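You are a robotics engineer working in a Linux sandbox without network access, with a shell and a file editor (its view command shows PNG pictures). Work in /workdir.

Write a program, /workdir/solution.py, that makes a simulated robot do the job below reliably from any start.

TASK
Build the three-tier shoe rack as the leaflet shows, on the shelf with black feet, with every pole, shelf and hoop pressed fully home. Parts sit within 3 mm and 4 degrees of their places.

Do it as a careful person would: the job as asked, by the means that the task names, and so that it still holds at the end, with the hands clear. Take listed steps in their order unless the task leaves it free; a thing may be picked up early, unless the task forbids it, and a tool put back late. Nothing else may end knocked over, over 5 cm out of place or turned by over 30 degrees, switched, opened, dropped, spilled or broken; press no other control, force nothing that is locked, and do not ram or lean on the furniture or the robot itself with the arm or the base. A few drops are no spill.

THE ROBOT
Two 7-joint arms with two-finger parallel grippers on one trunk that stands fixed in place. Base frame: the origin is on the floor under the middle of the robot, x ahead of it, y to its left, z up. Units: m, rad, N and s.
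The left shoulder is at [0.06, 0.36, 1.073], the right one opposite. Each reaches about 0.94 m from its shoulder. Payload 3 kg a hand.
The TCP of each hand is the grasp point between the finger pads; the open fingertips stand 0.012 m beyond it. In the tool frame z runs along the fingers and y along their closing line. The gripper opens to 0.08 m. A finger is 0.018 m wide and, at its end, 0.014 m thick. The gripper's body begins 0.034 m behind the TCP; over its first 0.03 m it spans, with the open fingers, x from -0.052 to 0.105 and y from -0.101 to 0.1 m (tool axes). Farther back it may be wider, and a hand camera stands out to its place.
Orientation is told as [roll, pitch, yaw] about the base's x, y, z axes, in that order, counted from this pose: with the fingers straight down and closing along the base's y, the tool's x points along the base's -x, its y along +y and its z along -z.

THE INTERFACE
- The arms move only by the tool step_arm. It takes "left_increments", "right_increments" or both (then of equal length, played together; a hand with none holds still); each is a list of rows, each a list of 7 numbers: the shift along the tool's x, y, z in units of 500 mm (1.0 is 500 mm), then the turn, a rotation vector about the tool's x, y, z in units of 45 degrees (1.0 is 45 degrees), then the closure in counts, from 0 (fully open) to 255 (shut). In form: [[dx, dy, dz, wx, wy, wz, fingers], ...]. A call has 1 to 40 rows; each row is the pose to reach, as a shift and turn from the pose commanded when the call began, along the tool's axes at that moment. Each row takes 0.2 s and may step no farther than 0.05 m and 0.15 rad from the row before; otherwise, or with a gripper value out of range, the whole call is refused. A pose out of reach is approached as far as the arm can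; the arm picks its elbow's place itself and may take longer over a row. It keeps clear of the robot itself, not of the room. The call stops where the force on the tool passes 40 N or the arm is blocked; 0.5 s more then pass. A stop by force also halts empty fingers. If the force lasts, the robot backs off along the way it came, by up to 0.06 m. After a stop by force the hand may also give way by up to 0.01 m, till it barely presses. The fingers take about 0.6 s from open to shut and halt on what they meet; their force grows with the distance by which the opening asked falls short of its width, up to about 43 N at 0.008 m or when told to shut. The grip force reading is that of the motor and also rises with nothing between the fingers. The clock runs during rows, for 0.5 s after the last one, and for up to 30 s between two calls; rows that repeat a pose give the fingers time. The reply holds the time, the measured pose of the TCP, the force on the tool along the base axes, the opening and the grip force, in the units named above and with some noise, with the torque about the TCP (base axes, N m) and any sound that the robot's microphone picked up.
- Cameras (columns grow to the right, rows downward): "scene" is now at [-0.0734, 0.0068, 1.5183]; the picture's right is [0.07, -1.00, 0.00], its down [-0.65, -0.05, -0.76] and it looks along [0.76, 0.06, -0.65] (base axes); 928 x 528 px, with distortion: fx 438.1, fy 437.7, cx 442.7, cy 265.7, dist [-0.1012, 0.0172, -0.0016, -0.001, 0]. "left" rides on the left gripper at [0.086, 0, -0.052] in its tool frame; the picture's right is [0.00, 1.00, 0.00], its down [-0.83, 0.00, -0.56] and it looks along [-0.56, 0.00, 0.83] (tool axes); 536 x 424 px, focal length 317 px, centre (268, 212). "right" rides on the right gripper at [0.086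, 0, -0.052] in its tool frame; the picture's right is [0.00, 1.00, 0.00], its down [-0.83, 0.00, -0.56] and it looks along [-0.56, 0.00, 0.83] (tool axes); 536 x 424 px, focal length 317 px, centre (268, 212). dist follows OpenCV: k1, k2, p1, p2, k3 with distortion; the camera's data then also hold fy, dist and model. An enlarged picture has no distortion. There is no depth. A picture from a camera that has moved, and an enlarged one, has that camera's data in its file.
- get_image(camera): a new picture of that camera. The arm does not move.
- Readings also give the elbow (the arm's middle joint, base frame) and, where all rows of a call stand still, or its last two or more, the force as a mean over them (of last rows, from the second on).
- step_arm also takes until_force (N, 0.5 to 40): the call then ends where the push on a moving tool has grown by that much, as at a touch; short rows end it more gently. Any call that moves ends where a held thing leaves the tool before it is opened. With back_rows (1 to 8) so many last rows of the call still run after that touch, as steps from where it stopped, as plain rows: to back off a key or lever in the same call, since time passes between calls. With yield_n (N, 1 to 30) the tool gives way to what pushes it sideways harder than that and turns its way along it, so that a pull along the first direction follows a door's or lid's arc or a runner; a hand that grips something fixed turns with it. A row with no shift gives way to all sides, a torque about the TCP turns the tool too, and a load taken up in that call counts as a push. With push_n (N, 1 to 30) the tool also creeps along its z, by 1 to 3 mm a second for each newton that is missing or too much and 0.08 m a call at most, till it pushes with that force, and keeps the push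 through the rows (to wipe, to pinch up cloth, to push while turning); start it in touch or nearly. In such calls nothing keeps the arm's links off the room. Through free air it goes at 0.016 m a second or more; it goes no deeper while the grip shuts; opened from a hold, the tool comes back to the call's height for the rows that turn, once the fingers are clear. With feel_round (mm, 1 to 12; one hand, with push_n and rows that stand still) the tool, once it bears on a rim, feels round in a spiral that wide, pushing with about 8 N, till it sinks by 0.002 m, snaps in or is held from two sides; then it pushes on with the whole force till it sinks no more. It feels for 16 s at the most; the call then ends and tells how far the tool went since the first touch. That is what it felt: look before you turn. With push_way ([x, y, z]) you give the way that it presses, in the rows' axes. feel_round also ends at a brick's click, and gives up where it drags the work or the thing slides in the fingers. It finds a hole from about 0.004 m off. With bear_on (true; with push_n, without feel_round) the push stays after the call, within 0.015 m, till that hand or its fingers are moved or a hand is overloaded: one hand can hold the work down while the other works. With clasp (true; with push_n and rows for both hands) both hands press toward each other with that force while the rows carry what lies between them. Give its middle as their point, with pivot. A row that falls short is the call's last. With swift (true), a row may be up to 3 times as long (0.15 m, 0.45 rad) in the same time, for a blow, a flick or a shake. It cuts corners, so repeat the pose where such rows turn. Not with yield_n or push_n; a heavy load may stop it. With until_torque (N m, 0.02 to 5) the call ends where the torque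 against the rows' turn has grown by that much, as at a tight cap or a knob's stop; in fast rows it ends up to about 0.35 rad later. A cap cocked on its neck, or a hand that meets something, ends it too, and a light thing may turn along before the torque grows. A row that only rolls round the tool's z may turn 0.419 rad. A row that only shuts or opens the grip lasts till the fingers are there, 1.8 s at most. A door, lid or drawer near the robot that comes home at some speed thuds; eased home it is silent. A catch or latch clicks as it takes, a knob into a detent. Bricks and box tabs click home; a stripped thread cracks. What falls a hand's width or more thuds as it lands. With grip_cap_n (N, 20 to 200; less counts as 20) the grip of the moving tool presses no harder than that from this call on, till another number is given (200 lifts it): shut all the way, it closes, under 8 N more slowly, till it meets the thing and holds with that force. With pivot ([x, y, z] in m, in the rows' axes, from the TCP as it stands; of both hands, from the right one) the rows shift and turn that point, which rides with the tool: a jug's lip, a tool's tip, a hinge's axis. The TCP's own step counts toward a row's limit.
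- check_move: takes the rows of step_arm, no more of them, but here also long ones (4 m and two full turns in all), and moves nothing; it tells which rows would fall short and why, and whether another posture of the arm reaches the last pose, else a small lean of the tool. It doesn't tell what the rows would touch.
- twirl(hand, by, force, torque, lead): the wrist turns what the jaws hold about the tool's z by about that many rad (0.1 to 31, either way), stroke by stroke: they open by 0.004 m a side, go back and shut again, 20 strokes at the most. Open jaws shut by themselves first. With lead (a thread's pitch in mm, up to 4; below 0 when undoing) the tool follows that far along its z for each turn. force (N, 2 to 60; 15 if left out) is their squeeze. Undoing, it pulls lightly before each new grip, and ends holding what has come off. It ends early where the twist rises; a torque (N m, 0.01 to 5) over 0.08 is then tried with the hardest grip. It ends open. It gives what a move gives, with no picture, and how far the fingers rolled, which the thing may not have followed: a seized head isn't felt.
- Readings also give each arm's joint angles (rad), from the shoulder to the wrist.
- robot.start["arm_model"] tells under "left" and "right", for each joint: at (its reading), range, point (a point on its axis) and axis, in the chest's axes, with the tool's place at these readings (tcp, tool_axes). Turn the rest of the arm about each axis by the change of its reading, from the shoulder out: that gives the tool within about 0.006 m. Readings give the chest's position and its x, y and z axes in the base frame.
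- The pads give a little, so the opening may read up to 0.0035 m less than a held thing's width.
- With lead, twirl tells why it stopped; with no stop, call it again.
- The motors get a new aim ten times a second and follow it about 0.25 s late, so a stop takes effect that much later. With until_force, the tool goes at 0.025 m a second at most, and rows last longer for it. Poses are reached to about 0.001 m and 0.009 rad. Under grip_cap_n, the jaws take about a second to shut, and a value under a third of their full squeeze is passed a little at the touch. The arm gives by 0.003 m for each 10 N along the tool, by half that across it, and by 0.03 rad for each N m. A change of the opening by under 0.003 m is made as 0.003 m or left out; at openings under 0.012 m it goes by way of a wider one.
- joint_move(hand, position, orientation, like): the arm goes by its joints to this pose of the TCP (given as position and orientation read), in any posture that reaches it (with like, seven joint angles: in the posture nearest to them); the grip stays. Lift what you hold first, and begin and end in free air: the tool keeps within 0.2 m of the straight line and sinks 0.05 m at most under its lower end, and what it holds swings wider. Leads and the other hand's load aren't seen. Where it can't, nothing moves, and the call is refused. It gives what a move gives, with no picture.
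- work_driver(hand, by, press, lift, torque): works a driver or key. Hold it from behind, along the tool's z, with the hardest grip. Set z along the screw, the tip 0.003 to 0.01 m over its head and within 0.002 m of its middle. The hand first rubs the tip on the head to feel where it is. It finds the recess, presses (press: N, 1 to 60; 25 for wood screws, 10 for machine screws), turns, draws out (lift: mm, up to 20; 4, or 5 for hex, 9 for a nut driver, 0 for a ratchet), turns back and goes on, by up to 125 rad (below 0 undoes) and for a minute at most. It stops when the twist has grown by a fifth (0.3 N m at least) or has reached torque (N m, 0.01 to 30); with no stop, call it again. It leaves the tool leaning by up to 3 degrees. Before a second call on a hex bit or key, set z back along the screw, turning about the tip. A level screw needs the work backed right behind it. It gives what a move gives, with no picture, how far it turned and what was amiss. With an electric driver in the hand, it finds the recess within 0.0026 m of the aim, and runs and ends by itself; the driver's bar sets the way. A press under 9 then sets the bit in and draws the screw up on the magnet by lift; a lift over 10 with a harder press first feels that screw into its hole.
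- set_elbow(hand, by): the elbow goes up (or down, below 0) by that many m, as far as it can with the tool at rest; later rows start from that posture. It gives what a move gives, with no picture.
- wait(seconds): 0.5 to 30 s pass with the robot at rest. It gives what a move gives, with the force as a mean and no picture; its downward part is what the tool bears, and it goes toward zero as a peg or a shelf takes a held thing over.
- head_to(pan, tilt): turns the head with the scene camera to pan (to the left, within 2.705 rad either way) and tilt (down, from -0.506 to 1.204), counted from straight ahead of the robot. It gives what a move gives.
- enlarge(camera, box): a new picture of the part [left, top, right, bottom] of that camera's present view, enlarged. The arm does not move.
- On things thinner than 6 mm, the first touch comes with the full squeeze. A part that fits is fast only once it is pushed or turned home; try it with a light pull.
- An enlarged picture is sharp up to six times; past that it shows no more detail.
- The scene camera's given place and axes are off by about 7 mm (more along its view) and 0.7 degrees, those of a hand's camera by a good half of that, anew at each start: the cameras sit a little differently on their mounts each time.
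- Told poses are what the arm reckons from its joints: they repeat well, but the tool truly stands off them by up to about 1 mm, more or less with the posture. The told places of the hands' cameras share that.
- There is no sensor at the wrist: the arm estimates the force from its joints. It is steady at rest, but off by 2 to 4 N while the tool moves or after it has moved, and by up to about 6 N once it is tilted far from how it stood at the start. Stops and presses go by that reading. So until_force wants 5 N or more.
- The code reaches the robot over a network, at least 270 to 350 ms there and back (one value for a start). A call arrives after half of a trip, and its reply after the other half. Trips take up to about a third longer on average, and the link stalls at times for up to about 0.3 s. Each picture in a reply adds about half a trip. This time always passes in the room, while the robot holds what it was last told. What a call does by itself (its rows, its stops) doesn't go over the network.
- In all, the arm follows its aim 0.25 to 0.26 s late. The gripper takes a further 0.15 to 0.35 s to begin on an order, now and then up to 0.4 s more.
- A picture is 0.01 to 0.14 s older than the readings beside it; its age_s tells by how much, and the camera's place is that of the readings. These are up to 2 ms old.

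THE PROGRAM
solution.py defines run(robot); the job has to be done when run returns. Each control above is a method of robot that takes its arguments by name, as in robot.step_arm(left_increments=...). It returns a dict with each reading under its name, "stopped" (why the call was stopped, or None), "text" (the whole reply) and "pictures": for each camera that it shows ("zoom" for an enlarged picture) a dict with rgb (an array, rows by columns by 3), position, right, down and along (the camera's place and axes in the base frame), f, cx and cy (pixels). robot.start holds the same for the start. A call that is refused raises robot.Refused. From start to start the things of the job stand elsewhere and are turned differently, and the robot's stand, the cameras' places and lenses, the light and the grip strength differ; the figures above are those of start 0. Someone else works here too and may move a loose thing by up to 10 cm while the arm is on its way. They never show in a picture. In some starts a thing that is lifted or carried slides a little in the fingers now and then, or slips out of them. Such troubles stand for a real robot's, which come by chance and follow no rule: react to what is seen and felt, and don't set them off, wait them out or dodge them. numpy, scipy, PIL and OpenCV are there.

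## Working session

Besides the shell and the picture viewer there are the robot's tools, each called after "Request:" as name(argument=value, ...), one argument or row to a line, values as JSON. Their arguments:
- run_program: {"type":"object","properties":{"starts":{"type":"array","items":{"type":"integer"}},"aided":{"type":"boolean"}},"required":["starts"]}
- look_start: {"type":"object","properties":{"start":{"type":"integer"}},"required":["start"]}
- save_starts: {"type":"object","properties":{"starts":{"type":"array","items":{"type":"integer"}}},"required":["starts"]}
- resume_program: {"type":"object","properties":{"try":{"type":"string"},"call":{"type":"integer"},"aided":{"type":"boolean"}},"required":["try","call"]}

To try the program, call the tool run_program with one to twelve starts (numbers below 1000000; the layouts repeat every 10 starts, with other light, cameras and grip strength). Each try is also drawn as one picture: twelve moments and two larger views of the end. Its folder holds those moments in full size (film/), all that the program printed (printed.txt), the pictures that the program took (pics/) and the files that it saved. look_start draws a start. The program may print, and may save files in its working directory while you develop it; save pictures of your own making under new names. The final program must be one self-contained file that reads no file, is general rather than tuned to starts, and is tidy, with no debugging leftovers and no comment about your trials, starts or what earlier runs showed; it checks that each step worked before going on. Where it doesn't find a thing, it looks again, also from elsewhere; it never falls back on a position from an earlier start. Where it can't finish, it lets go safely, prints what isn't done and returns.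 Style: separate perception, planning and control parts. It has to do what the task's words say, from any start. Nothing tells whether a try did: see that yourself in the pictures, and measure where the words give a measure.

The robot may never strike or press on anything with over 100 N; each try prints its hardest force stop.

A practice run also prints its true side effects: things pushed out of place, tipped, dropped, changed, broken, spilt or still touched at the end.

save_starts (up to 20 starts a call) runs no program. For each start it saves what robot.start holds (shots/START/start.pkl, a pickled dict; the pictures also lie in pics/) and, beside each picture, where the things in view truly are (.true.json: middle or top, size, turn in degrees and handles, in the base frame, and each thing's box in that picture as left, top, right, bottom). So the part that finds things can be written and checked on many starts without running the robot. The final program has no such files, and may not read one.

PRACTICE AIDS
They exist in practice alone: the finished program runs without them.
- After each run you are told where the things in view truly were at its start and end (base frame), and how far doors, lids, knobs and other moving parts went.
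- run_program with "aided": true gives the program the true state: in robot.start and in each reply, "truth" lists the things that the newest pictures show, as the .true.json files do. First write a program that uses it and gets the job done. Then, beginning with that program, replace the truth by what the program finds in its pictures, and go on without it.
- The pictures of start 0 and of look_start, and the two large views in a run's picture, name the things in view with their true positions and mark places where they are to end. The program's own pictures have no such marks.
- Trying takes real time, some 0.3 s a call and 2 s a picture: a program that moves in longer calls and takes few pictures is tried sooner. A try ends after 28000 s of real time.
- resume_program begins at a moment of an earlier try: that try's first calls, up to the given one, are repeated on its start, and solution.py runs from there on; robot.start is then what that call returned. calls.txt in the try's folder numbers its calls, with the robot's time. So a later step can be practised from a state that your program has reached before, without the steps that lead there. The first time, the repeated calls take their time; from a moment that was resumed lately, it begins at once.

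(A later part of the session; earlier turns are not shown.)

```bash
cd /workdir; cat dev/src/40_job.py dev/src/50_poles.py
```

```text
# ---------------------------------------------------------------------------------------------
# The job
# ---------------------------------------------------------------------------------------------

class Workshop:
    """The robot and what it knows of the bench and the parts."""

    def __init__(self, robot):
        self.link = Link(robot)
        self.arms = {side: Arm(self.link, side) for side in SIDES}
        self.cameras = Cameras(self.link, self.arms)
        self.bench = BENCH_GUESS
        self.bench_edge = None
        self.base = None                      # the footed shelf, its length toward the left
        self.spare = {}                       # the shelves that wait, by name
        self.loose_poles = []                 # the tops of the poles that wait
        self.tiers = 1                        # shelves in the rack
        self.poles = {}                       # corner: top, of the poles on the highest shelf
        self.loose_hoops = {}                 # side: where a hoop should wait
        self.hoops = {}                       # side: the hoop on that end of the rack

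    def deck(self):
        """The rack's highest shelf."""
        return Shelf(self.base.point(up=(self.tiers - 1) * (POLE_RISE + SKIRT)), self.base.axes)

    def corner(self, side, far):
        return next(k for k, (along, across) in enumerate(CORNERS)
                    if along == SIDES[side] and (across < 0) == far)

    def end(self, side):
        """The near and the far corner of one end of the rack."""
        return [self.corner(side, far) for far in (False, True)]

    def columns(self, but=None):
        tops = [*self.loose_poles, *self.poles.values(),
                *(tip + (HOOP_HEIGHT + HOOP_TUBE) * UP for hoop in self.hoops.values() for tip in hoop.tips())]
        return [Column.of_shelf(self.deck()), *(Column.of_pole(top) for top in tops if top is not but)]

    def headroom(self):
        """A height at which the empty hand passes over everything."""
        return max(column.top[2] for column in self.columns()) + 0.06

    def park(self, *sides):
        for side in sides or SIDES:
            arm = self.arms[side]
            if not arm.parked:
                if self.base is not None:
                    self.clear_away(arm)
                arm.park()

    def clear_away(self, arm):
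        """Brings the hand up over the parts, drawing it in where the arm would overstretch."""
        height = self.headroom() + HAND_HALF_WIDTH * abs(arm.axes[2, 1])
        goal = flat(arm.position) + max(arm.position[2], height) * UP
        while arm.reach.span(goal, arm.axes) > EASY_SPAN + 0.008 and goal[0] > BENCH_X[0]:
            goal[0] -= 0.005
        if length(goal - arm.position) > 0.005:
            arm.glide(goal)

    def come_over(self, arm, position, axes):
        """Brings the empty hand to a pose from above."""
        self.clear_away(arm)
        above = flat(position) + max(position[2], self.headroom()) * UP
        while arm.reach.span(above, axes) > EASY_SPAN + 0.008 and above[0] > BENCH_X[0]:
            above[0] -= 0.005
        arm.swing(above, axes)
        if length(position - above) > 0.002:
            arm.go(position, axes)

    def watch(self, side, middle):
        arm = self.arms[side]
        position, axes = watching_pose(side, middle)
        if length(position - arm.position) > 0.01:
            self.park(side)
            arm.swing(position, axes, WATCHING)

    def hands_clear(self):
        """Lets go, and takes both hands away as far as they can go."""
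        for side, arm in self.arms.items():
            with suppress(Trouble):
                if not arm.parked:
                    arm.back_off(0.046)
                self.park(side)

    def press_on(self, side, spot, force, drift=ZERO):
        """Presses down with the shut fingers where `spot` is to end up. Tells whether a joint
        snapped, and how far above the spot the fingers stopped."""
        arm = self.arms[side]
        position, axes = plan_press(arm.reach, spot)
        arm.jaws(0)
        self.come_over(arm, position + 0.03 * UP, axes)
        arm.go(position + 0.022 * UP, axes, within=0.001)
        if arm.glide(position - 0.008 * UP, pace=0.002, touch=7):
            raise Trouble('nothing was felt where a part was to be pressed')
        snapped, lowest = arm.press(force, drift)
        note('press_on', snapped, lowest - position[2])
        arm.shift(0.02 * UP)
        return snapped, lowest - position[2]

    def first_survey(self):
        """Finds the three shelves and the poles; the footed shelf is the lowest."""
        for pan, tilt in ((0.0, 0.62), (0.12, 0.72), (-0.12, 0.52)):
            self.cameras.turn_head(pan, tilt)
            views = self.cameras.survey('scene', self.bench + 0.03, self.bench + 0.1)
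            shelves = find_shelves(views, self.bench + RESTING_HEIGHT - 0.01)[:3]
            if len(shelves) == 3:
                wooden = max(shelves, key=lambda shelf: top_redness(views, shelf))
                footed, grid = sorted((shelf for shelf in shelves if shelf is not wooden),
                                      key=lambda shelf: shelf.middle[2])
                self.base = footed.facing([0, 1, 0])
                self.spare = {'grid': grid, 'wood-topped': wooden}
                self.bench = footed.middle[2] - FOOTED_HEIGHT
                poles = find_poles(views, self.bench + POLE_LENGTH)[:8]
                self.loose_poles = [pole.point for pole in poles]
                if len(poles) == 8:
                    return views, poles
        raise Trouble('not all shelves and poles were found')

    def calibrate_hand(self, side, poles):
        """Finds a hand camera's mount error from the sockets and pole tops on its side.
        Returns those places, each with its sighting by the scene camera; None if they disagree."""
        arm = self.arms[side]
        corners = self.end(side)
        points = list(self.base.sockets()[corners])
        views = []
        for position, axes in calibration_poses(side, np.mean(points, axis=0), self.headroom() + 0.02):
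            self.come_over(arm, position, axes)
            views.append(self.cameras.whole(side))
        self.park(side)
        poles = [pole for pole in poles if pole.point[1] * SIDES[side] > 0]
        for search in (0.025, 0.006):
            sightings = [(k, fit_ring(view, point, 'socket', search) if k < 2
                          else fit_ring(view, point, 'pole', 0.02))
                         for k, point in enumerate(points) for view in views if view.shows(point, 12)]
            sightings = [(k, seen) for k, seen in sightings if seen and seen.quality > 0.7]
            if len(sightings) < 4:
                return None
            mount, points, misses = fit_mount(sightings, points, (0.004, 0.007))
            for view in views:
                view.remount(mount)
            top = points[:2, 2].mean() - FOOTED_HEIGHT + POLE_LENGTH
            points = [*points, *(pole.at_height(top) for pole in poles)][:2 + len(poles)]
        counts = np.bincount([k for (k, _), miss in zip(sightings, misses) if miss < 0.0008],
                             minlength=len(points))
        if counts.sum() < 0.8 * len(sightings) or (counts >= 2).sum() < 3 or counts[:2].max() < 2:
            return None
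        self.cameras.mounts[side] = mount
        from_head = [self.base.sightings.get(k) for k in corners] + poles
        return [(point, seen) for point, seen, count in zip(points, from_head, counts)
                if seen and count >= 2]

    def get_ready(self):
        """Finds the parts and calibrates all three cameras on them."""
        self.park()
        for _ in range(3):
            views, poles = self.first_survey()
            marks = [self.calibrate_hand(side, poles) for side in SIDES]
            if None in marks:
                continue
            points, sightings = zip(*marks[0], *marks[1])
            mount, _, misses = fit_mount(list(enumerate(sightings)), points, (0.007, 0.012), True)
            if misses.max() < 0.003:
                break
        else:
            raise Trouble('the cameras could not be calibrated')
        self.cameras.mounts['scene'] = mount
        for view in views:
            view.remount(mount)
        heights = np.array(points)[:, 2]
        self.bench = np.mean(heights - np.where(heights > heights.min() + 0.1, POLE_LENGTH, FOOTED_HEIGHT))
        self.base.middle[2] = self.bench + FOOTED_HEIGHT
        self.base = fit_shelf(self.base, self.base.sightings, ON_THE_BENCH)
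        note('bench', self.bench, self.base.middle)
        self.bench_edge = find_bench_edge(views, self.base, self.bench)
        self.loose_poles = [pole.at_height(self.bench + POLE_LENGTH) for pole in poles]
        self.spare = {name: fit_shelf(shelf, shelf.sightings, LYING_LEVEL)
                      for name, shelf in self.spare.items()}
        self.loose_hoops = {side: hoop_behind([top for top in self.loose_poles if top[1] * sign > 0])
                            for side, sign in SIDES.items()}

    def surveys(self, low, high):
        """Views of the bench between two heights: from the head, then from each raised hand."""
        for camera in ('scene', *SIDES):
            self.park()
            if camera in SIDES:
                self.watch(camera, self.deck().point(up=POLE_RISE if self.tiers < 3 else 0.0))
            views = self.cameras.survey(camera, low, high)
            self.park()
            yield views

    def look_again(self):
        """Finds the rack and the loose poles anew."""
        deck = self.deck()
        kinds = {k: 'pole' if k in self.poles else 'socket'
                 for side in SIDES if side not in self.hoops for k in self.end(side)}
        for views in self.surveys(self.bench + 0.03, deck.middle[2] + POLE_RISE):
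            found = find_deck(views, deck, kinds)
            if found is None:
                continue
            self.base = Shelf(flat(found.middle) + self.base.middle[2] * UP, found.axes)
            self.poles = {k: found.sockets(POLE_RISE)[k] for k in self.poles}
            loose = [pole.point for pole in find_poles(views, self.bench + POLE_LENGTH)
                     if all(length(pole.miss(top)) > 0.01 for top in self.poles.values())]
            note('look_again', self.base.middle, self.base.yaw, np.round(loose, 4).tolist())
            if len(loose) >= len(self.loose_poles):
                self.loose_poles = loose[:len(self.loose_poles)]
                return
        raise Trouble('a loose pole is missing' if found else 'the rack was not found again')


class Fitter:
    """Fits one part with one hand. A subclass has the stages: take, carry, engage, press_home."""

    OPEN = 0.036                              # the fingers' opening round the part
    GAPS = (0.0, 0.08)                        # and its bounds while they hold it

    def __init__(self, shop, side, name):
        self.shop, self.side, self.name = shop, side, name
        self.other = next(other for other in SIDES if other != side)
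        self.arm = shop.arms[side]
        self.held = None                      # the part in the hand, in the tool's axes
        self.taken = None                     # its pose when it was gripped
        self.trail = []                       # and on its way since

    def fit(self):
        """Begins anew after a trouble, with the part put back and a new look at the bench."""
        for attempt in range(3):
            if attempt:
                self.shop.look_again()
            try:
                self.take()
                self.carry()
                self.engage()
            except Trouble as trouble:
                print(f'Trouble with the {self.name}: {trouble}.')
                note('RETRY', self.name, trouble)
                self.put_back()
            else:
                self.press_home()
                return
        raise Trouble(f'the {self.name} could not be set in its place')

    def holds(self):
        return self.arm.closure == 255 and self.GAPS[0] < self.arm.gap < self.GAPS[1]

    def grip(self, part):
        self.arm.jaws(0)
        if not self.holds():
            raise Trouble('the fingers did not close on it')
        self.remember(part)
        self.taken, self.trail = part, []

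    def check_grip(self):
        if not self.holds():
            raise Slipped('it slipped out of the fingers')

    def in_hand(self):
        return type(self.held)(self.arm.world(self.held.middle), self.arm.axes @ self.held.axes)

    def remember(self, part):
        self.held = type(part)(self.arm.local(part.middle), self.arm.axes.T @ part.axes)

    def tool_pose(self, part):
        """The tool's pose that brings the held part to that pose."""
        axes = part.axes @ self.held.axes.T
        return part.middle - axes @ self.held.middle, axes

    def bring(self, part, **how):
        """Carries the part to that pose, and notes it for the way back."""
        self.trail.append(part)
        self.arm.go(*self.tool_pose(part), **how)
        self.check_grip()

    def resting_pose(self):
        """The tool's pose that sets the part down where it was taken."""
        return self.tool_pose(self.taken)

    def put_back(self):
        """Takes a held part back the way it came, feeling its way, and lets go."""
        with suppress(Slipped):
            if self.holds():
                for part in reversed(self.trail):
                    self.arm.glide(*self.tool_pose(part), pace=0.005, spin=0.02, touch=10)
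                    self.check_grip()
                position, axes = self.resting_pose()
                for height in (0.035, 0.03, 0.012, 0.0):
                    self.arm.glide(position + height * UP, axes, pace=0.003, spin=0.02, touch=10)
        if not self.arm.parked:
            self.arm.back_off(self.OPEN)
        self.shop.park()




class PoleFitter(Fitter):
    """Takes a pole from its block and presses it into a socket of the highest shelf."""

    GAPS = (0.019, 0.027)

    def __init__(self, shop, side, far):
        super().__init__(shop, side, f'{"far" if far else "near"} {side} pole')
        self.corner = shop.corner(side, far)
        self.chosen = self.socket = None      # the pole's top in its block, and where it is to go
        self.upright = None                   # its axes there

    def choose(self):
        """The lower tier uses up the far poles, which the rack would later hem in."""
        poles = sorted((top for top in self.shop.loose_poles if top[1] * SIDES[self.side] > 0),
                       key=lambda top: top[0])
        if not poles:
            raise Trouble(f'no pole is left on the {self.side}')
        return poles[-1 if self.shop.tiers == 1 else 0]

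    def see_top(self, top, search):
        """A pole's top, seen by the hand camera from just above."""
        for rise in (0.0, 0.02):
            if rise:
                self.arm.shift(rise * UP)
            seen = fit_ring(self.shop.cameras.whole(self.side), top, 'pole', search)
            if seen:
                return seen.at_height(top[2])
        raise Trouble(f'the top of the {self.name} was not seen')

    def grip_under(self, top, axes):
        arm = self.arm
        arm.go(top + 0.018 * UP, axes, within=0.0006)
        if not arm.glide(top - POLE_GRIP * UP, pace=0.005, touch=8):
            raise Blocked('the hand touched something on its way down')
        # The closing fingers draw the pole to their middle.
        top, tip = (arm.world(arm.local(end) * [1, 0, 1]) for end in (top, top - POLE_LENGTH * UP))
        self.grip(Pole(tip, turn(np.cross(UP, unit(top - tip)))))

    def take(self):
        shop, arm = self.shop, self.arm
        self.chosen, self.socket = self.choose(), shop.deck().sockets()[self.corner]
        taking, setting = plan_pole(self.side, arm.reach, self.chosen, self.socket,
                                    shop.columns(but=self.chosen))
        self.upright = setting @ taking.T
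        arm.jaws(self.OPEN)
        shop.come_over(arm, self.chosen + 0.04 * UP, taking)
        self.grip_under(self.see_top(self.chosen, 0.012), taking)
        self.bring(self.in_hand().moved(0.035 * UP), pace=0.012, within=0.004)

    def hovering(self):
        """The pole over its socket, set off so that the camera sees both."""
        lens = flat(self.upright @ self.held.axes.T @ (CAMERA - self.held.middle))
        aside = -0.5 * max(0.09 - length(lens), 0) * unit(lens)
        return Pole(self.socket + 0.035 * UP + aside, self.upright)

    def carry(self):
        pole, goal = self.in_hand(), self.hovering()
        self.bring(pole.moved(max(goal.middle[2] - pole.middle[2], 0) * UP), within=0.004)
        self.bring(goal)

    def look(self):
        """Measures the pole's tip and the socket in one picture. A pole that has turned in the
        fingers is first set upright."""
        arm, cameras = self.arm, self.shop.cameras
        for _ in range(3):
            self.check_grip()
            guess = self.in_hand()
            view = cameras.close_up(self.side, [self.socket, guess.middle], 0.02)
            pole, score = fit_pole(view, guess, arm.position)
            if score < 0.65:
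                view = cameras.close_up(self.side, [self.socket, guess.middle], 0.07)
                guesses = [guess.moved(ZERO, angle * arm.axes[:, 1], arm.position)
                           for angle in np.arange(-0.4, 0.41, 0.05)]
                pole, score = max((fit_pole(view, turned, arm.position) for turned in guesses),
                                  key=lambda fit: fit[1])
            note('tip score', score, pole.middle - guess.middle)
            if score < 0.5:
                raise Trouble('its lower end was not seen')
            self.remember(pole)
            if length(flat(pole.axes[:, 2])) < 0.03:
                break
            note('SLID pole', pole.axes[:, 2])
            arm.go(*self.tool_pose(self.hovering()), pace=0.01, spin=0.04)
        seen = fit_ring(view, self.socket, 'socket', 0.008)
        note('look', seen and (seen.quality, seen.radius, seen.at_height(self.socket[2]) - self.socket))
        if not seen:
            raise Trouble('its socket was not seen')
        self.socket = seen.at_height(self.socket[2])

    def move_tip(self, place, **how):
        return self.arm.shift(place - self.in_hand().middle, **how)

    def engage(self):
        for offset in search_offsets():
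            self.look()
            for height, pace in ((0.014, 0.005), (0.005, 0.002), (-0.012, 0.0012)):
                if not self.move_tip(self.socket + offset + height * UP, pace=pace, touch=9):
                    break
            pole = self.in_hand()
            depth = self.socket[2] - pole.middle[2]
            note('enter', depth, pole.middle - self.socket, pole.top - self.socket)
            if depth > 0.0025:
                return
            if depth < -0.001:                # an early touch: it has slid down in the fingers
                note('SLID down', depth)
                self.remember(pole.moved(depth * pole.axes[:, 2]))
            self.arm.shift(0.015 * UP)
            self.move_tip(self.hovering().middle)
        raise Trouble('it did not find its socket')

    def press_home(self):
        """A pole is home when it has snapped in and its top shows plumb over the socket."""
        shop, arm = self.shop, self.arm
        shop.loose_poles = [top for top in shop.loose_poles if top is not self.chosen]
        shop.poles[self.corner] = plumb = self.socket + POLE_RISE * UP
        snapped = False
        for tolerance in (0.0018, 0.002, 0.003):
            arm.shift(flat(self.socket - self.in_hand().top))
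            snapped = snapped or any(arm.press(force)[0] for force in PRESSES)
            note('press', snapped, self.in_hand().top - self.socket)
            arm.jaws(self.OPEN)
            arm.glide(plumb + 0.04 * UP)
            shop.poles[self.corner] = top = self.see_top(plumb, 0.01)
            note('top', top - plumb)
            if length(top - plumb) < tolerance:
                return
            note('RETRY straighten')
            self.grip_under(top, arm.axes)
            arm.shift(-0.004 * UP)            # holds the rack down
        raise Trouble(f'the {self.name} does not stand home and upright')
```

```bash
cd /workdir; cat dev/src/60_shelves.py dev/src/70_hoops.py dev/src/90_run.py; cat dev/debug.py dev/m1.py dev/dump.py; cat dev/sum.sh dev/l.sh
```

```text
class ShelfFitter(Fitter):
    """Takes a spare shelf by its end and presses it onto the four poles. The free hand's camera
    watches from above; it sees poles and shelf alike, so its own errors cancel."""

    OPEN = 0.046
    GAPS = (0.003, 0.02)

    def __init__(self, shop, kind):
        self.kind, self.shelf = kind, shop.spare[kind].facing([1, 0, 0])
        super().__init__(shop, 'left' if self.shelf.middle[1] > 0 else 'right', f'{kind} shelf')
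        self.tops = None                      # a shelf whose sockets lie at the poles' tops
        self.gap = None                       # the fingers' opening that goes with `held`
        self.level_pose = None                # the tool's, as it came to grip the shelf

    def find_tops(self):
        shop = self.shop
        guess = shop.deck().facing([0, -SIDES[self.side], 0]).moved(POLE_RISE * UP)
        shop.watch(self.other, guess.middle)
        sightings = shop.cameras.sight(self.other, guess, 'pole')
        self.tops = fit_shelf(guess, sightings, LYING_LEVEL)
        note('tops', self.tops.middle - guess.middle, [(1e3 * (s.at_height(self.tops.middle[2]) - self.tops.sockets()[k])).round(1)[:2] for k, s in sightings.items()], [s.quality for s in sightings.values()])
        if len(sightings) < 3 or self.tops.misfit() > 0.003:
            raise Trouble('the tops of the poles were not seen in their places')

    def locate(self):
        """Finds the spare shelf where it was last seen, or else anywhere on its side."""
        shop, z = self.shop, self.shelf.middle[2]
        sightings = shop.cameras.sight('scene', self.shelf, search=0.011)
        shelf = fit_shelf(self.shelf, sightings, ON_THE_BENCH)
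        note('locate', shelf.middle, shelf.axes[:, 0], len(sightings), sightings and shelf.misfit())
        if len(sightings) >= 3 and shelf.misfit() < 0.002:
            return shelf
        for views in shop.surveys(z - 0.03, z):
            for shelf in find_shelves(views, z):
                if shelf.middle[1] * SIDES[self.side] > 0.2:
                    note('RETRY located', shelf.middle, shelf.axes[:, 0])
                    return shelf.facing([1, 0, 0])
        raise Trouble('it was not found')

    def check_unmoved(self):
        sockets = self.shelf.sockets()
        sightings = self.shop.cameras.sight('scene', self.shelf, search=0.004)
        note('unmoved', [length(seen.miss(sockets[k])) for k, seen in sightings.items()])
        if not sightings:
            raise Trouble('it no longer lies where it was seen')

    def draw_out(self):
        """Slides the shelf along its length till its end stands out over the bench's edge."""
        shop, arm = self.shop, self.arm
        for _ in range(4):
            shop.park(self.side)
            self.shelf = self.locate()
            short = plan_shelf_grip(self.side, self.shelf)[0][0] - PALM - shop.bench_edge
            if short < -0.006:
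                return
            arm.jaws(0.048)
            spot = self.shelf.point(-0.06, up=FINGERTIP)
            shop.come_over(arm, spot + 0.015 * UP, tool_axes(20))
            self.check_unmoved()
            if arm.glide(spot - 0.015 * UP, pace=0.003, touch=6):
                raise Trouble('it was not felt under the fingers')
            arm.shift(-0.0035 * UP)
            arm.shift(-1.08 * (short + 0.012) * self.shelf.axes[:, 0], pace=0.005, touch=15)
            self.shelf = self.shelf.moved(flat(arm.position - spot))
            arm.shift(0.01 * UP)
        raise Trouble('it would not slide')

    def take(self):
        arm = self.arm
        self.draw_out()
        self.find_tops()
        grip, axes = plan_shelf_grip(self.side, self.shelf)
        before = grip - 0.06 * axes[:, 2]
        arm.jaws(self.OPEN)
        arm.swing(before + 0.08 * UP, axes, LEVEL_HAND)
        arm.go(before, axes, within=0.001)
        self.check_unmoved()
        beyond = min(0.006, self.shop.bench_edge + PALM - 0.003 - grip[0])
        arm.glide(grip + beyond * axes[:, 2], pace=0.006, touch=10)
        self.level_pose = flat(arm.position) + grip[2] * UP, axes
        pushed = SHELF_HALF[0] - PALM - arm.local(self.shelf.middle)[2]
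        self.grip(self.shelf.moved(pushed * axes[:, 2]))
        note('shelf gap', arm.gap, self.held.middle)
        arm.shift(0.012 * UP, pace=0.004)
        arm.shift(0.05 * UP, -DROOP * self.shelf.axes[:, 1], pace=0.006)
        self.remember(self.drooped(DROOP))
        self.trail.append(self.in_hand())

    def resting_pose(self):
        """The hand has to be level there, as it reaches down past the bench's edge."""
        return self.level_pose

    def remember(self, part):
        super().remember(part)
        self.gap = self.arm.gap

    def drooped(self, angle):
        shelf = self.in_hand()
        return shelf.moved(ZERO, angle * shelf.axes[:, 1], self.arm.position)

    def check_grip(self):
        """A shelf that sags in the fingers pries them open, which tells by about how much."""
        super().check_grip()
        pried = self.arm.gap - self.gap
        if abs(pried) > 0.001:
            note('PRIED', pried)
            self.remember(self.drooped(np.clip(SAG * pried, -0.35, 0.35)))

    def tool_pose(self, part):
        """A shelf that has sagged is raised less, as the wrist can't bend up any farther."""
        position, axes = super().tool_pose(part)
        excess = min(np.arcsin(axes[2, 2]) - RAISED - DROOP, np.arcsin(part.axes[2, 0]) - 0.03)
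        return position, turn(max(excess, 0) * part.axes[:, 1]) @ axes

    def hovering(self, gap, lean=0.0):
        """The shelf with the spigots of its free end `gap` over their poles, the others higher."""
        axes = turn(lean * self.tops.axes[:, 1]) @ self.tops.axes
        free_end = self.tops.point(SOCKET_HALF[0], up=gap)
        return Shelf(free_end - axes @ [SOCKET_HALF[0], 0, -SKIRT - SPIGOT], axes)

    def follow(self, path):
        for position, axes in path:
            grip = -self.held.middle @ self.held.axes
            self.bring(Shelf(position - axes @ grip, axes), within=0.015, pace=0.02, spin=0.04)

    def carry(self):
        height = self.tool_pose(self.hovering(0.11))[0][2]
        self.follow(rising_path(self.side, self.arm.position, height))
        self.find_tops()
        self.follow(swinging_path(self.side, self.tool_pose(self.hovering(0.11))[0], self.tops.yaw))
        self.bring(self.hovering(0.085, -0.06), within=0.015, pace=0.01, spin=0.04)

    def look(self, search=0.008):
        """Measures the held shelf; gives each spigot's tip relative to its pole's top."""
        self.check_grip()
        for droop, search in ((0, search), (0, 0.04), (0.12, 0.04), (-0.12, 0.04), (0.24, 0.04)):
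            guess = self.drooped(droop)
            sightings = self.shop.cameras.sight(self.other, guess, search=search)
            shelf = fit_shelf(guess, sightings, IN_THE_HAND, self.arm.position)
            if len(sightings) >= 3 and shelf.misfit() < 0.001:
                break
        else:
            raise Trouble('it was not seen in the hand')
        self.remember(shelf)
        offsets = shelf.sockets(-SKIRT - SPIGOT) - self.tops.sockets()
        note('look', len(sightings), shelf.misfit(), 'off', (offsets * 1e3).round(1).tolist(), 'vs guess', ((shelf.sockets() - guess.sockets()) * 1e3).round(1)[[0, 2]].tolist(), 'droop', self.held.axes[1, 0])
        return offsets

    def lower(self, end, offsets, aim, depth):
        """Lines up the spigots of one end with their poles and lets them down by `depth`."""
        for _ in range(4):
            miss = flat(offsets[end].mean(0)) - aim
            if length(miss) < 0.0006:
                break
            self.arm.shift(-miss)
            offsets = self.look()
        self.arm.shift(-(offsets[end, 2].mean() + depth) * UP, pace=0.002, touch=9)
        return self.look()

    def engage(self):
        """The free end goes in first, then the held end."""
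        held_end, free_end = map(list, ENDS)
        self.look(0.04)
        for aim in search_offsets():
            for gap in (0.025, 0.008):
                self.arm.glide(*self.tool_pose(self.hovering(gap, 0.025)), pace=0.006, spin=0.015)
                offsets = self.look()
            offsets = self.lower(free_end, offsets, aim, 0.006)
            if offsets[free_end, 2].max() < -0.0025:
                offsets = self.lower(held_end, offsets, aim, 0.012)
                if offsets[:, 2].max() < -0.005:
                    return
            note('RETRY engage')
        raise Trouble('its spigots did not find the poles')

    def press_home(self):
        """The spigots go home silently, so each corner is judged by its height under the fingers."""
        shop = self.shop
        self.arm.back_off(self.OPEN)
        shop.tiers, shop.poles = shop.tiers + 1, {}
        deck = shop.deck()
        level = deck.middle[2] + BOARD * (self.kind == 'wood-topped')
        for side in (self.side, self.other):
            shop.park()
            spots = [flat(top) + 0.022 * unit(flat(self.tops.middle - top)) + level * UP
                     for top in self.tops.sockets() if (top - deck.middle)[1] * SIDES[side] > 0]
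            for force in PRESSES:
                spots = [spot for spot in spots if shop.press_on(side, spot, force)[1] > 0.0015]
            if spots:
                raise Trouble(f'the {self.name} did not go fully home')
        shop.park()


class HoopFitter(Fitter):
    """Takes a hoop by its near leg and presses it into one end of the top shelf. Both hands'
    cameras measure it against the sockets, from opposite sides."""

    GAPS = (0.012, 0.022)

    def __init__(self, shop, side):
        super().__init__(shop, side, f'{side} hoop')
        self.sockets = None                   # the near one and the far one
        self.mounts = {}                      # of the cameras, as anchored on these sockets

    def find_sockets(self):
        shop, end = self.shop, self.shop.end(self.side)
        deck = shop.deck()
        shop.park(self.side)
        shop.watch(self.other, deck.point(0.05 * SIDES[self.side], up=-0.03))
        sightings = shop.cameras.sight(self.other, deck, ends=[end])
        if len(sightings) < 2:
            raise Trouble('its sockets were not seen')
        self.sockets = np.array([sightings[k].at_height(deck.middle[2]) for k in end])
        note('sockets', self.sockets - deck.sockets()[end])
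        self.mounts = {}

    def locate(self):
        """Looks for the hoop from close by, then from farther up."""
        arm, guess, outward = self.arm, self.shop.loose_hoops[self.side], SIDES[self.side]
        axes = tool_axes(35, -52 * outward)
        arm.swing(guess.point(-0.235, 0.11 * outward, 0.3), axes)
        for ahead, aside, up in ((-0.14, 0.085, 0.17), (-0.2, 0.1, 0.22), (-0.12, 0.11, 0.24)):
            arm.go(guess.point(ahead, aside * outward, up), axes)
            hoop = find_hoop(self.shop.cameras.whole(self.side), guess, 0.12)
            if hoop:
                return hoop
        raise Trouble('it was not found')

    def take(self):
        arm = self.arm
        self.find_sockets()
        columns = [Column.of_pole(top) for top in self.sockets]
        arm.jaws(self.OPEN)
        hoop = self.locate()
        grip, axes = plan_hoop_grip(self.side, arm.reach, hoop, columns)
        note('hoop grip', grip, axes[:, 2], clearance(grip, axes, columns))
        arm.go(grip - 0.07 * axes[:, 2], axes, within=0.001)
        hoop = find_hoop(self.shop.cameras.whole(self.side), hoop, 0.012)
        if not hoop:
            raise Trouble('it no longer stands where it was seen')
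        grip, axes = plan_hoop_grip(self.side, arm.reach, hoop, columns)
        arm.go(grip - 0.04 * axes[:, 2], axes, within=0.001)
        if not arm.glide(grip, pace=0.005, touch=8):
            raise Blocked('the hand touched something on its way to it')
        self.grip(hoop)
        self.bring(hoop.moved(0.028 * UP), within=0.004, pace=0.004, touch=12)

    def hovering(self, gap):
        along = unit(self.sockets[1] - self.sockets[0])
        return Hoop(self.sockets.mean(0) + gap * UP, np.column_stack([along, np.cross(UP, along), UP]))

    def carry(self):
        """Out from the rack, up beside it and in over the sockets."""
        hoop, goal = self.in_hand(), self.hovering(0.07)
        outward = SIDES[self.side] * goal.axes[:, 1]
        lane = goal.moved(0.087 * outward)
        out = max((self.tool_pose(lane)[0] - self.arm.position) @ outward, 0)
        self.bring(hoop.moved(out * outward - 0.02 * goal.axes[:, 0]), within=0.004, pace=0.01)
        self.bring(lane, within=0.004, pace=0.02)
        self.bring(goal, within=0.004, pace=0.015)

    def views(self, guess, margin):
        """From both hands; while the sockets show freely, the views are anchored on them."""
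        cameras = self.shop.cameras
        views = {self.side: cameras.whole(self.side), self.other: cameras.close_up(
            self.other, [*self.sockets, *(guess.tips() + HOOP_HEIGHT * UP)], margin)}
        for camera, view in views.items():
            view.remount(self.mounts.get(camera, view.mount))
            if guess.middle[2] > self.sockets[0, 2] + 0.025:
                sighted = [(fit_ring(view, socket, 'socket', 0.016), socket) for socket in self.sockets]
                note('   anchor', [seen and seen.quality for seen, _ in sighted])
                sighted = [pair for pair in sighted if pair[0]]
                if sighted:
                    anchor(view, *zip(*sighted))
                    self.mounts[camera] = view.mount
        if self.other not in self.mounts:
            raise Trouble('its sockets are no longer where they were seen')
        return list(views.values())

    def look(self):
        """Measures the held hoop; gives each tip relative to its socket."""
        self.check_grip()
        arm, guess, floor = self.arm, self.in_hand(), self.sockets[0, 2]
        hoop, share = fit_hoop(guess, self.views(guess, 0.02), floor)
        if share < 0.65:
            slid = find_slid_hoop(self.views(guess, 0.06), guess, arm.position, arm.axes, floor)
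            note('SLID hoop', share, slid[1])
            hoop, share = max((hoop, share), slid, key=lambda fit: fit[1])
        offsets = hoop.tips() - self.sockets
        note('look', share, (offsets * 1e3).round(1).tolist(), (turn_vector(hoop.axes) * 1e3).round(1))
        if share < 0.45:
            raise Trouble('it was not seen in the hand')
        self.remember(hoop)
        return offsets

    def line_up(self, gap):
        """Brings both tips `gap` over their sockets, level and alike."""
        for _ in range(4):
            self.arm.glide(*self.tool_pose(self.hovering(gap)), pace=0.005, spin=0.03)
            askew = np.subtract(*self.look())
            if length(flat(askew)) < 0.001 and abs(askew[2]) < 0.002:
                return

    def engage(self):
        arm = self.arm
        self.look()
        arm.glide(*self.tool_pose(self.hovering(0.04)), pace=0.008, spin=0.03)
        self.look()
        for aim in search_offsets():
            self.line_up(0.014)
            for gap, pace in ((0.004, 0.002), (-0.008, 0.0012)):
                arm.shift(self.hovering(gap).middle + aim - self.in_hand().middle, pace=pace, touch=9)
            if self.look()[:, 2].max() < -0.003:
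                return
            note('RETRY engage')
        raise Trouble('its legs did not find their sockets')

    def press_home(self):
        """The near leg goes in by the grip, the far one under the fingertips. The hoop rocks as
        they do, and the hand goes along so as not to drag the rack. It snaps with both legs home."""
        shop, arm = self.shop, self.arm
        shop.hoops[self.side] = home = self.hovering(-SPIGOT)
        along, span = home.axes[:, 0], 2 * SOCKET_HALF[1]
        snapped, _ = arm.press(25, -HOOP_GRIP / span * along)
        note('press', snapped, self.in_hand().tips() - self.sockets)
        arm.back_off(self.OPEN)
        shop.park(self.other)
        top, proud = HOOP_HEIGHT + HOOP_TUBE, []
        for force, way in itertools.product(PRESSES, (1, -1)):
            if snapped:
                break
            spot = home.point(way * (SOCKET_HALF[1] - HOOP_BEND - 0.004), up=top)
            snapped, height = shop.press_on(self.side, spot, force, way * top / (span - HOOP_BEND) * along)
            proud.append(height)
        if not snapped and max(proud[-2:]) > 0:
            raise Trouble(f'the {self.name} did not go fully home')
        shop.park()


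def fit_poles(shop):
    for side in SIDES:
        for far in (True, False):
            PoleFitter(shop, side, far).fit()
        shop.park(side)


def fit_hoops(shop):
    for side in SIDES:
        HoopFitter(shop, side).fit()


def run(robot):
    shop = Workshop(robot)
    steps = [('finding the parts', shop.get_ready),
             ('the lower poles', lambda: fit_poles(shop)),
             ('the grid shelf', lambda: ShelfFitter(shop, 'grid').fit()),
             ('the upper poles', lambda: fit_poles(shop)),
             ('the wood-topped shelf', lambda: ShelfFitter(shop, 'wood-topped').fit()),
             ('the hoops', lambda: fit_hoops(shop))]
    for done, (_, step) in enumerate(steps):
        try:
            step()
        except Trouble as trouble:
            shop.hands_clear()
            print(f'Stopped, as {trouble}. Not done: {", ".join(name for name, _ in steps[done:])}.')
            return
    print('The rack is built.')

# ======== development only ========
import pickle, base64, zlib, time as _time, traceback
np.set_printoptions(precision=4, suppress=True, linewidth=250)
_LOG = open('log.txt', 'w'); _N = [0]
def _f(x):
    if isinstance(x, (float, np.floating)): return f'{x:.4f}'
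    if isinstance(x, (tuple, list)): return '(' + ' '.join(_f(y) for y in x) + ')'
    return str(x)
def note(*a): print('#', _N[0], *map(_f, a), file=_LOG, flush=True)
_call = Link.call
def _logged(self, name, **k):
    _N[0] += 1
    try: s = _call(self, name, **k)
    except Exception as e:
        print(_N[0], name, 'EXC', e, {a: b for a, b in k.items() if 'incr' not in a}, file=_LOG, flush=True); raise
    r = self.readings; h = k.get('hand') or ('left' if 'left_increments' in k else 'right')
    extra = {a: b for a, b in r.items() if not a.startswith(('left_', 'right_', 'chest', 'head', 'left joints', 'right joints', 'stopped', 'hardest', 'stops so')) and a not in ('text', 'pictures', 'time_s', 'truth')}
    print(_N[0], name[:5], h[0], r['time_s'], r[h + '_position'], r[h + '_orientation'], 'F', r[h + '_force'], 'M', r[h + '_moment'], 'g', r[h + '_finger_gap'], r[h + '_grasp_force'], 'q', np.round(r[h + '_joint angles'], 2).tolist(), ('STOP ' + s[:110]) if s else '', str(extra)[:200] if extra else '', file=_LOG, flush=True)
    return s
Link.call = _logged
def _counted(fn):
    def g(self, *a, **k):
        _N[0] += 1
        return fn(self, *a, **k)
    return g
Link.picture = _counted(Link.picture); Link.enlarged = _counted(Link.enlarged)
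_fit_mount = fit_mount
def fit_mount(*a, **k):
    m, p, e = _fit_mount(*a, **k); note('mount', m, 'n', len(e), 'miss mm', (e * 1e3).round(1), 'pts', p[:3].round(4).tolist()); return m, p, e
_plan_pole = plan_pole
def plan_pole(side, reach, top, socket, columns):
    a, b = _plan_pole(side, reach, top, socket, columns); note('plan', side, top, socket, 'tilt', np.degrees(np.arccos(-a[2, 2])), 'cam', a[:, 0], 'room', clearance(top - POLE_GRIP * UP, a, columns)); return a, b
def _plain(x):
    if isinstance(x, Part): return (type(x).__name__, x.middle, x.axes)
    if isinstance(x, list): return [_plain(v) for v in x]
    if isinstance(x, dict): return {k: _plain(v) for k, v in x.items()}
    return x
def _unplain(x):
    if isinstance(x, tuple) and len(x) == 3 and isinstance(x[0], str) and x[0] in ("Shelf", "Hoop", "Pole"): return globals()[x[0]](x[1], x[2])
    if isinstance(x, list): return [_unplain(v) for v in x]
    if isinstance(x, dict): return {k: _unplain(v) for k, v in x.items()}
    return x
def truths(shop, name):
    _N[0] += 1
    things = shop.link.robot.get_image(camera='scene').get('truth') or []
    if isinstance(things, dict): things = things.get('things', [])
    base = [t for t in things if t['name'] == 'footed shelf']
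    if not base: return
    b = np.array(base[0]['centre']); out = [f"base {b} {base[0]['yaw']}"]
    mm = lambda c: np.round((np.array(c) - [b[0], b[1], 0]) * 1e3, 1).tolist()
    near = [t for t in things if 'centre' in t and abs(t['centre'][1] - b[1]) < 0.27 and t['centre'][2] > 0.845]
    for lo, hi in ((0.845, 0.9), (1.0, 1.1)):
        ps = [t['centre'] for t in near if 'pole' in t['name'] and lo < t['centre'][2] < hi]
        if ps: out.append(f"poles{len(ps)} {mm(np.mean(ps, 0))} zmax {max(p[2] for p in ps)}")
    out += [f"{t['name'][:4]} {mm(t['centre'])}" for t in near if 'pole' not in t['name']]
    note('TRUE', name, *out)
def save(shop, name):
    truths(shop, name)
    st = _START[0] or shop.link.robot.start
    start = {k: v for k, v in st.items() if k not in ('truth', 'text')}
    strip = lambda p: {k: (np.zeros(v.shape, np.uint8) if k == 'rgb' else v) for k, v in p.items()}
    start['pictures'] = {c: strip(p) for c, p in st['pictures'].items()}
    d = dict(start=start, n=_N[0], shop={k: _plain(v) for k, v in vars(shop).items() if k not in ('link', 'arms', 'cameras')}, mounts=shop.cameras.mounts, lens=strip(shop.cameras.lenses['scene']), arms={s: (a.closure, a.parked) for s, a in shop.arms.items()})
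    open(f'state_{name}.txt', 'w').write(base64.b64encode(zlib.compress(pickle.dumps(d))).decode()); note('SAVED', name, 'real', round(_time.time() - _T0))
_START = [None]; _T0 = _time.time()
def restore(robot, text):
    d = pickle.loads(zlib.decompress(base64.b64decode(text))); _START[0] = d['start']; _N[0] = d['n']
    class Fake: start = d['start']
    shop = Workshop(Fake); shop.link.robot = robot; shop.link.readings = robot.start
    vars(shop).update({k: _unplain(v) for k, v in d['shop'].items()}); shop.cameras.mounts = d['mounts']; shop.cameras.lenses['scene'] = d['lens']
    for s, a in shop.arms.items(): a.closure, a.parked = d['arms'][s]
    if 'left_position' not in robot.start or 'arm_model' not in robot.start: shop.link.call('wait', seconds=0.5)
    return shop

_TRUE = {}
def _truth(reply):
    things = reply.get('truth') or []
    if isinstance(things, dict): things = things.get('things', [])
    for t in things:
        if 'centre' not in t: continue
        c = np.array(t['centre']); known = _TRUE.setdefault(t['name'], [])
        state = np.r_[c, t.get('yaw', 0) * 0.0005 * ('pole' not in t['name']), t.get('tilt', 0) * 0.0005]
        if not known or min(np.abs(state - k).max() for k in known) > 0.0015:
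            if _N[0] > 0: print('T', _N[0], t['name'], t['centre'], t.get('yaw'), t.get('tilt'), file=_LOG, flush=True)
            known.append(state)
class Spy:
    def __init__(self, robot): self._r = robot; self.start = robot.start; self.Refused = robot.Refused; _truth(robot.start)
    def __getattr__(self, name):
        def f(**k):
            r = getattr(self._r, name)(**k); _truth(r); return r
        return f

def run(robot):
    shop = Workshop(Spy(robot))
    try:
        shop.get_ready(); save(shop, 'ready')
        fit_poles(shop); save(shop, 'poles1')
        ShelfFitter(shop, 'grid').fit(); save(shop, 'shelf1')
        fit_poles(shop); save(shop, 'poles2')
        ShelfFitter(shop, 'wood-topped').fit(); save(shop, 'shelf2')
        for side in SIDES: HoopFitter(shop, side).fit(); save(shop, 'hoop' + side)
    except Exception as e:
        note('FAILED', traceback.format_exc()[-600:]); print('FAILED', _N[0], repr(e))
        for c in ('scene', 'left', 'right'): shop.link.picture(c)

_look = PoleFitter.look
def _dump_look(self):
    _look(self); pole = self.in_hand(); c = self.shop.cameras
    vs = [c.close_up(self.side, [self.socket, pole.middle], 0.02), c.close_up('scene', [self.socket, pole.middle], 0.035)]
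    pickle.dump(dict(views=[dict(rgb=v.rgb.astype(np.uint8), position=v.position, right=v.axes[:, 0], down=v.axes[:, 1], along=v.axes[:, 2], f=v.f, cx=v.centre[0] + .5, cy=v.centre[1] + .5) for v in vs], pole=(pole.middle, pole.axes), grip=self.arm.position, name=self.name, tier=self.shop.tiers, socket=self.socket), open(f'look_{_N[0]}.pkl', 'wb'))
PoleFitter.look = _dump_look
#!/bin/bash
# sum.sh RUN : one-screen summary of a batch
for R in /workdir/runs/$1_start*; do echo "== ${R##*_} $(grep -E '^# [0-9]+ TRUE' $R/log.txt | tail -1 | sed -e 's/^# [0-9]* TRUE//' -e 's/, /,/g' -e 's/  */ /g'| cut -c1-230)"
grep -E "PRIED|FAILED|RETRY|EXC" $R/log.txt | cut -c1-160
grep -E "leant|left the tool|thud|touch[a-z]* " $R/log.txt | grep -v '^#' | sed -e 's/ \[.*\] / /' | cut -c1-200
done
#!/bin/bash
# l.sh [from-pattern] : notes and events of the last run;  l.sh -a from to : all lines
R=${R:-$(ls -d /workdir/runs/*|tail -1)}; echo $R
if [ "$1" = -a ]; then awk -v a=$2 -v b=$3 '{n=($1=="#")?$2:$1} n>=a&&n<=b' $R/log.txt | grep -v "tip score" | sed -e 's/step_ //' -e 's/STOP stopped in/STOP/' -e 's/, /,/g' | cut -c1-${W:-200}
else grep -E "^#|STOP|EXC|\{" $R/log.txt | grep -v -E "tip score| mount |changed by as much[^{]*$" | awk -v a=${1:-0} '{n=($1=="#")?$2:$1} n>=a' | sed -e 's/ \[.*\] g \([0-9. ]*\) q \[.*\] / g \1 /' -e "s/STOP stopped in row [0-9]* .*changed by as much[^{]*/touch /" -e "s/, /,/g" | cut -c1-${W:-260}; fi
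```

```bash
cd /workdir; ls runs/044_start4 | head -50; R=runs/044_start4 dev/l.sh | grep -n -E "TRUE|press|heard|SLID|anchor|look" | tail -70 | cut -c1-240
```

```text
calls.txt
film
film.png
log.txt
look_471.pkl
look_532.pkl
look_597.pkl
look_629.pkl
pics
printed.txt
solution.py
state_hoopleft.txt
state_hoopright.txt
state_poles2.txt
state_shelf2.txt
4:# 467 SLID pole [ 0.0875 -0.009   0.9961]
5:# 469 look (0.9833 0.0106 [ 0.0002 -0.      0.    ])
7:479 step_ l 770.4 g 0.0226 46.0  {'heard': 'snap'}
8:# 480 press True [-0.0002  0.0001  0.1709]
14:# 518 look_again [ 0.7648 -0.0325  0.7791] 1.5736 ((0.6832 0.2703 0.9284) (0.6313 -0.3396 0.9284) (0.6864 -0.3396 0.9284))
16:# 530 look (0.8000 0.0105 [ 0.0009 -0.0004  0.    ])
18:540 step_ l 887.4 g 0.0216 45.4  {'heard': 'snap'}
19:# 541 press True [-0.0006 -0.0006  0.171 ]
23:# 560 look None
26:# 585 look_again [ 0.7645 -0.0328  0.7791] 1.5752 ((0.6330 -0.3398 0.9284) (0.6864 -0.3396 0.9284))
28:# 595 look (0.8167 0.0106 [-0.0002 -0.0003  0.    ])
30:608 step_ r 1015.9 g 0.0226 46.2  {'heard': 'snap'}
31:# 609 press True [ 0.0015 -0.0006  0.1711]
35:# 627 look (0.7333 0.0106 [0.0005 0.0011 0.    ])
37:638 step_ r 1062.3 g 0.0216 46.0  {'heard': 'snap'}
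38:# 639 press True [ 0.0006 -0.0004  0.175 ]
41:# 649 press True [-0.0009  0.0006  0.1721]
43:# 655 TRUE poles2 base [ 0.765 -0.034  0.76 ] -90.0 poles4 [0.0,0.5,857.0] zmax 0.857 poles4 [-0.2,0.7,1048.0] zmax 1.048 grid [0.0,0.0,952.0]
55:# 732 look_again [ 0.7627 -0.0326  0.7791] 1.5732 ()
63:# 777 look 4 0.0002 off ((0.5000 4.4000 53.7000) (0.5000 3.3000 55.0000) (-2.1000 1.7000 93.7000) (-2.1000 2.8000 92.4000)) vs guess ((0.0000 3.0000 -2.2000) (-0.0000 2.1000 9.4000)) droop -0.1024
64:# 780 look 4 0.0001 off ((0.4000 0.6000 37.6000) (0.4000 0.4000 36.8000) (-0.2000 0.2000 23.6000) (-0.2000 0.4000 24.4000)) vs guess ((0.4000 -0.0000 0.2000) (1.1000 0.2000 0.1000)) droop -0.1026
65:# 783 look 4 0.0000 off ((-0.8000 0.2000 20.4000) (-0.8000 0.3000 20.5000) (-0.7000 0.1000 7.5000) (-0.7000 0.1000 7.5000)) vs guess ((-0.4000 0.2000 0.0000) (-0.7000 0.1000 -0.7000)) droop -0.1050
66:# 786 look 4 0.0001 off ((0.6000 0.1000 20.0000) (0.6000 -0.1000 20.3000) (0.1000 -0.2000 7.9000) (0.1000 -0.1000 7.7000)) vs guess ((0.5000 -0.0000 0.2000) (0.1000 -0.2000 0.1000)) droop -0.1038
67:# 789 look 4 0.0001 off ((0.9000 -0.3000 6.7000) (0.9000 -0.7000 7.0000) (-0.2000 -0.8000 -5.4000) (-0.2000 -0.5000 -5.7000)) vs guess ((-0.1000 -0.1000 -0.0000) (0.2000 0.0000 0.0000)) droop -0.1038
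68:# 792 look 4 0.0000 off ((-0.0000 0.3000 5.8000) (-0.0000 0.2000 6.1000) (-0.4000 0.1000 -6.5000) (-0.4000 0.2000 -6.9000)) vs guess ((0.2000 -0.1000 0.1000) (-0.0000 -0.2000 -0.2000)) droop -0.1044
69:# 795 look 4 0.0001 off ((-0.3000 1.2000 -10.2000) (-0.3000 1.2000 -10.7000) (-0.3000 1.2000 -11.4000) (-0.3000 1.2000 -10.9000)) vs guess ((-0.2000 0.3000 -0.1000) (0.1000 0.4000 1.6000)) droop -0.1004
70:# 814 press_on False -0.0004
71:# 827 press_on False -0.0008
72:# 843 press_on False -0.0011
73:# 858 press_on False -0.0009
74:# 862 TRUE shelf2 base [ 0.765 -0.033  0.759] -90.0 poles4 [0.0,-0.0,857.0] zmax 0.857 poles4 [0.0,0.2,1048.0] zmax 1.048 grid [0.0,0.0,952.0] wood [0.0,1.0,1145.0]
81:# 881    anchor (None 1.0000)
82:# 881    anchor (1.0000 1.0000)
83:# 881 look 0.7927 ((-5.9000 8.7000 103.5000) (-7.0000 10.6000 83.9000)) [176.9 112.   -3.9]
84:# 884    anchor (1.0000 0.8750)
85:# 884    anchor (1.0000 0.9750)
86:# 884 look 0.8476 ((-0.1000 1.3000 39.7000) (0.0000 1.3000 39.3000)) [ 1.6  2.  -4.7]
87:# 887 look 0.8720 ((0.2000 -0.4000 13.9000) (0.3000 -0.3000 14.9000)) [ 3.5 -5.8 -4. ]
88:# 891 look 0.8125 ((0.1000 -0.3000 -7.6000) (0.1000 -0.5000 -4.8000)) [ -9.5 -16.1  -5.5]
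89:# 897 press False [[-0.0023  0.0001 -0.0161]
90:910 step_ l 1545.0 g 0.0 35.5  {'heard': 'snap'}
91:# 911 press_on True -0.0015
92:# 915 TRUE hoopleft base [ 0.765 -0.033  0.759] -90.0 poles4 [-0.5,-0.3,857.0] zmax 0.857 poles4 [-0.5,-0.3,1048.0] zmax 1.048 grid [-1.0,0.0,952.0] wood [-1.0,0.0,1145.0] copp [0.0,241.0,1197.0]
98:# 932    anchor (None 0.9333)
99:# 932    anchor (1.0000 0.9000)
100:# 932 look 0.8476 ((1.0000 3.6000 70.9000) (1.4000 0.6000 71.9000)) [-15.3  -5.2 -15.4]
101:# 935    anchor (1.0000 0.8167)
102:# 935    anchor (1.0000 0.9750)
103:# 935 look 0.8598 ((0.5000 -0.2000 39.5000) (0.9000 -1.2000 40.3000)) [ 0.7 -4.5 -3.9]
104:# 938 look 0.8720 ((-0.6000 -0.0000 14.1000) (-0.2000 0.5000 13.3000)) [2.4 4.9 4.6]
105:# 942 look 0.8651 ((0.6000 -0.5000 -7.1000) (1.1000 -0.3000 -5.1000)) [  7.6 -11.2   2.9]
109:# 977 look_again [ 0.7616 -0.031   0.7791] 1.5708 ()
114:# 994    anchor (0.4500 0.9250)
115:# 994    anchor (1.0000 0.9833)
116:# 994 look 0.8415 ((-0.5000 2.1000 69.8000) (-0.1000 -0.7000 71.3000)) [-30.4  -8.1 -15.8]
117:# 997    anchor (1.0000 0.7167)
118:# 997    anchor (1.0000 0.9333)
119:# 997 look 0.8780 ((0.0000 -0.3000 40.2000) (0.5000 -0.2000 39.5000)) [-1.   4.2  1.2]
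120:# 1000 look 0.8659 ((0.7000 0.6000 14.1000) (1.1000 0.6000 14.8000)) [ 1.1 -4.1  0.7]
121:# 1004 look 0.8438 ((-0.1000 0.2000 -7.1000) (0.3000 -0.1000 -4.2000)) [  7.7 -16.4  -0.7]
122:# 1011 press False [[-0.0035 -0.0003 -0.0168]
123:1025 step_ r 1747.9 g 0.0 36.0  {'heard': 'snap'}
124:# 1026 press_on True -0.0011
125:# 1030 TRUE hoopright base [ 0.765 -0.033  0.759] -90.0 poles4 [-0.5,-0.3,857.0] zmax 0.857 poles4 [-1.0,-0.8,1048.0] zmax 1.048 grid [-1.0,-1.0,952.0] wood [-1.0,-1.0,1145.0] copp [1.0,240.0,1197.0] copp [-3.0,-242.0,1197.0]
```

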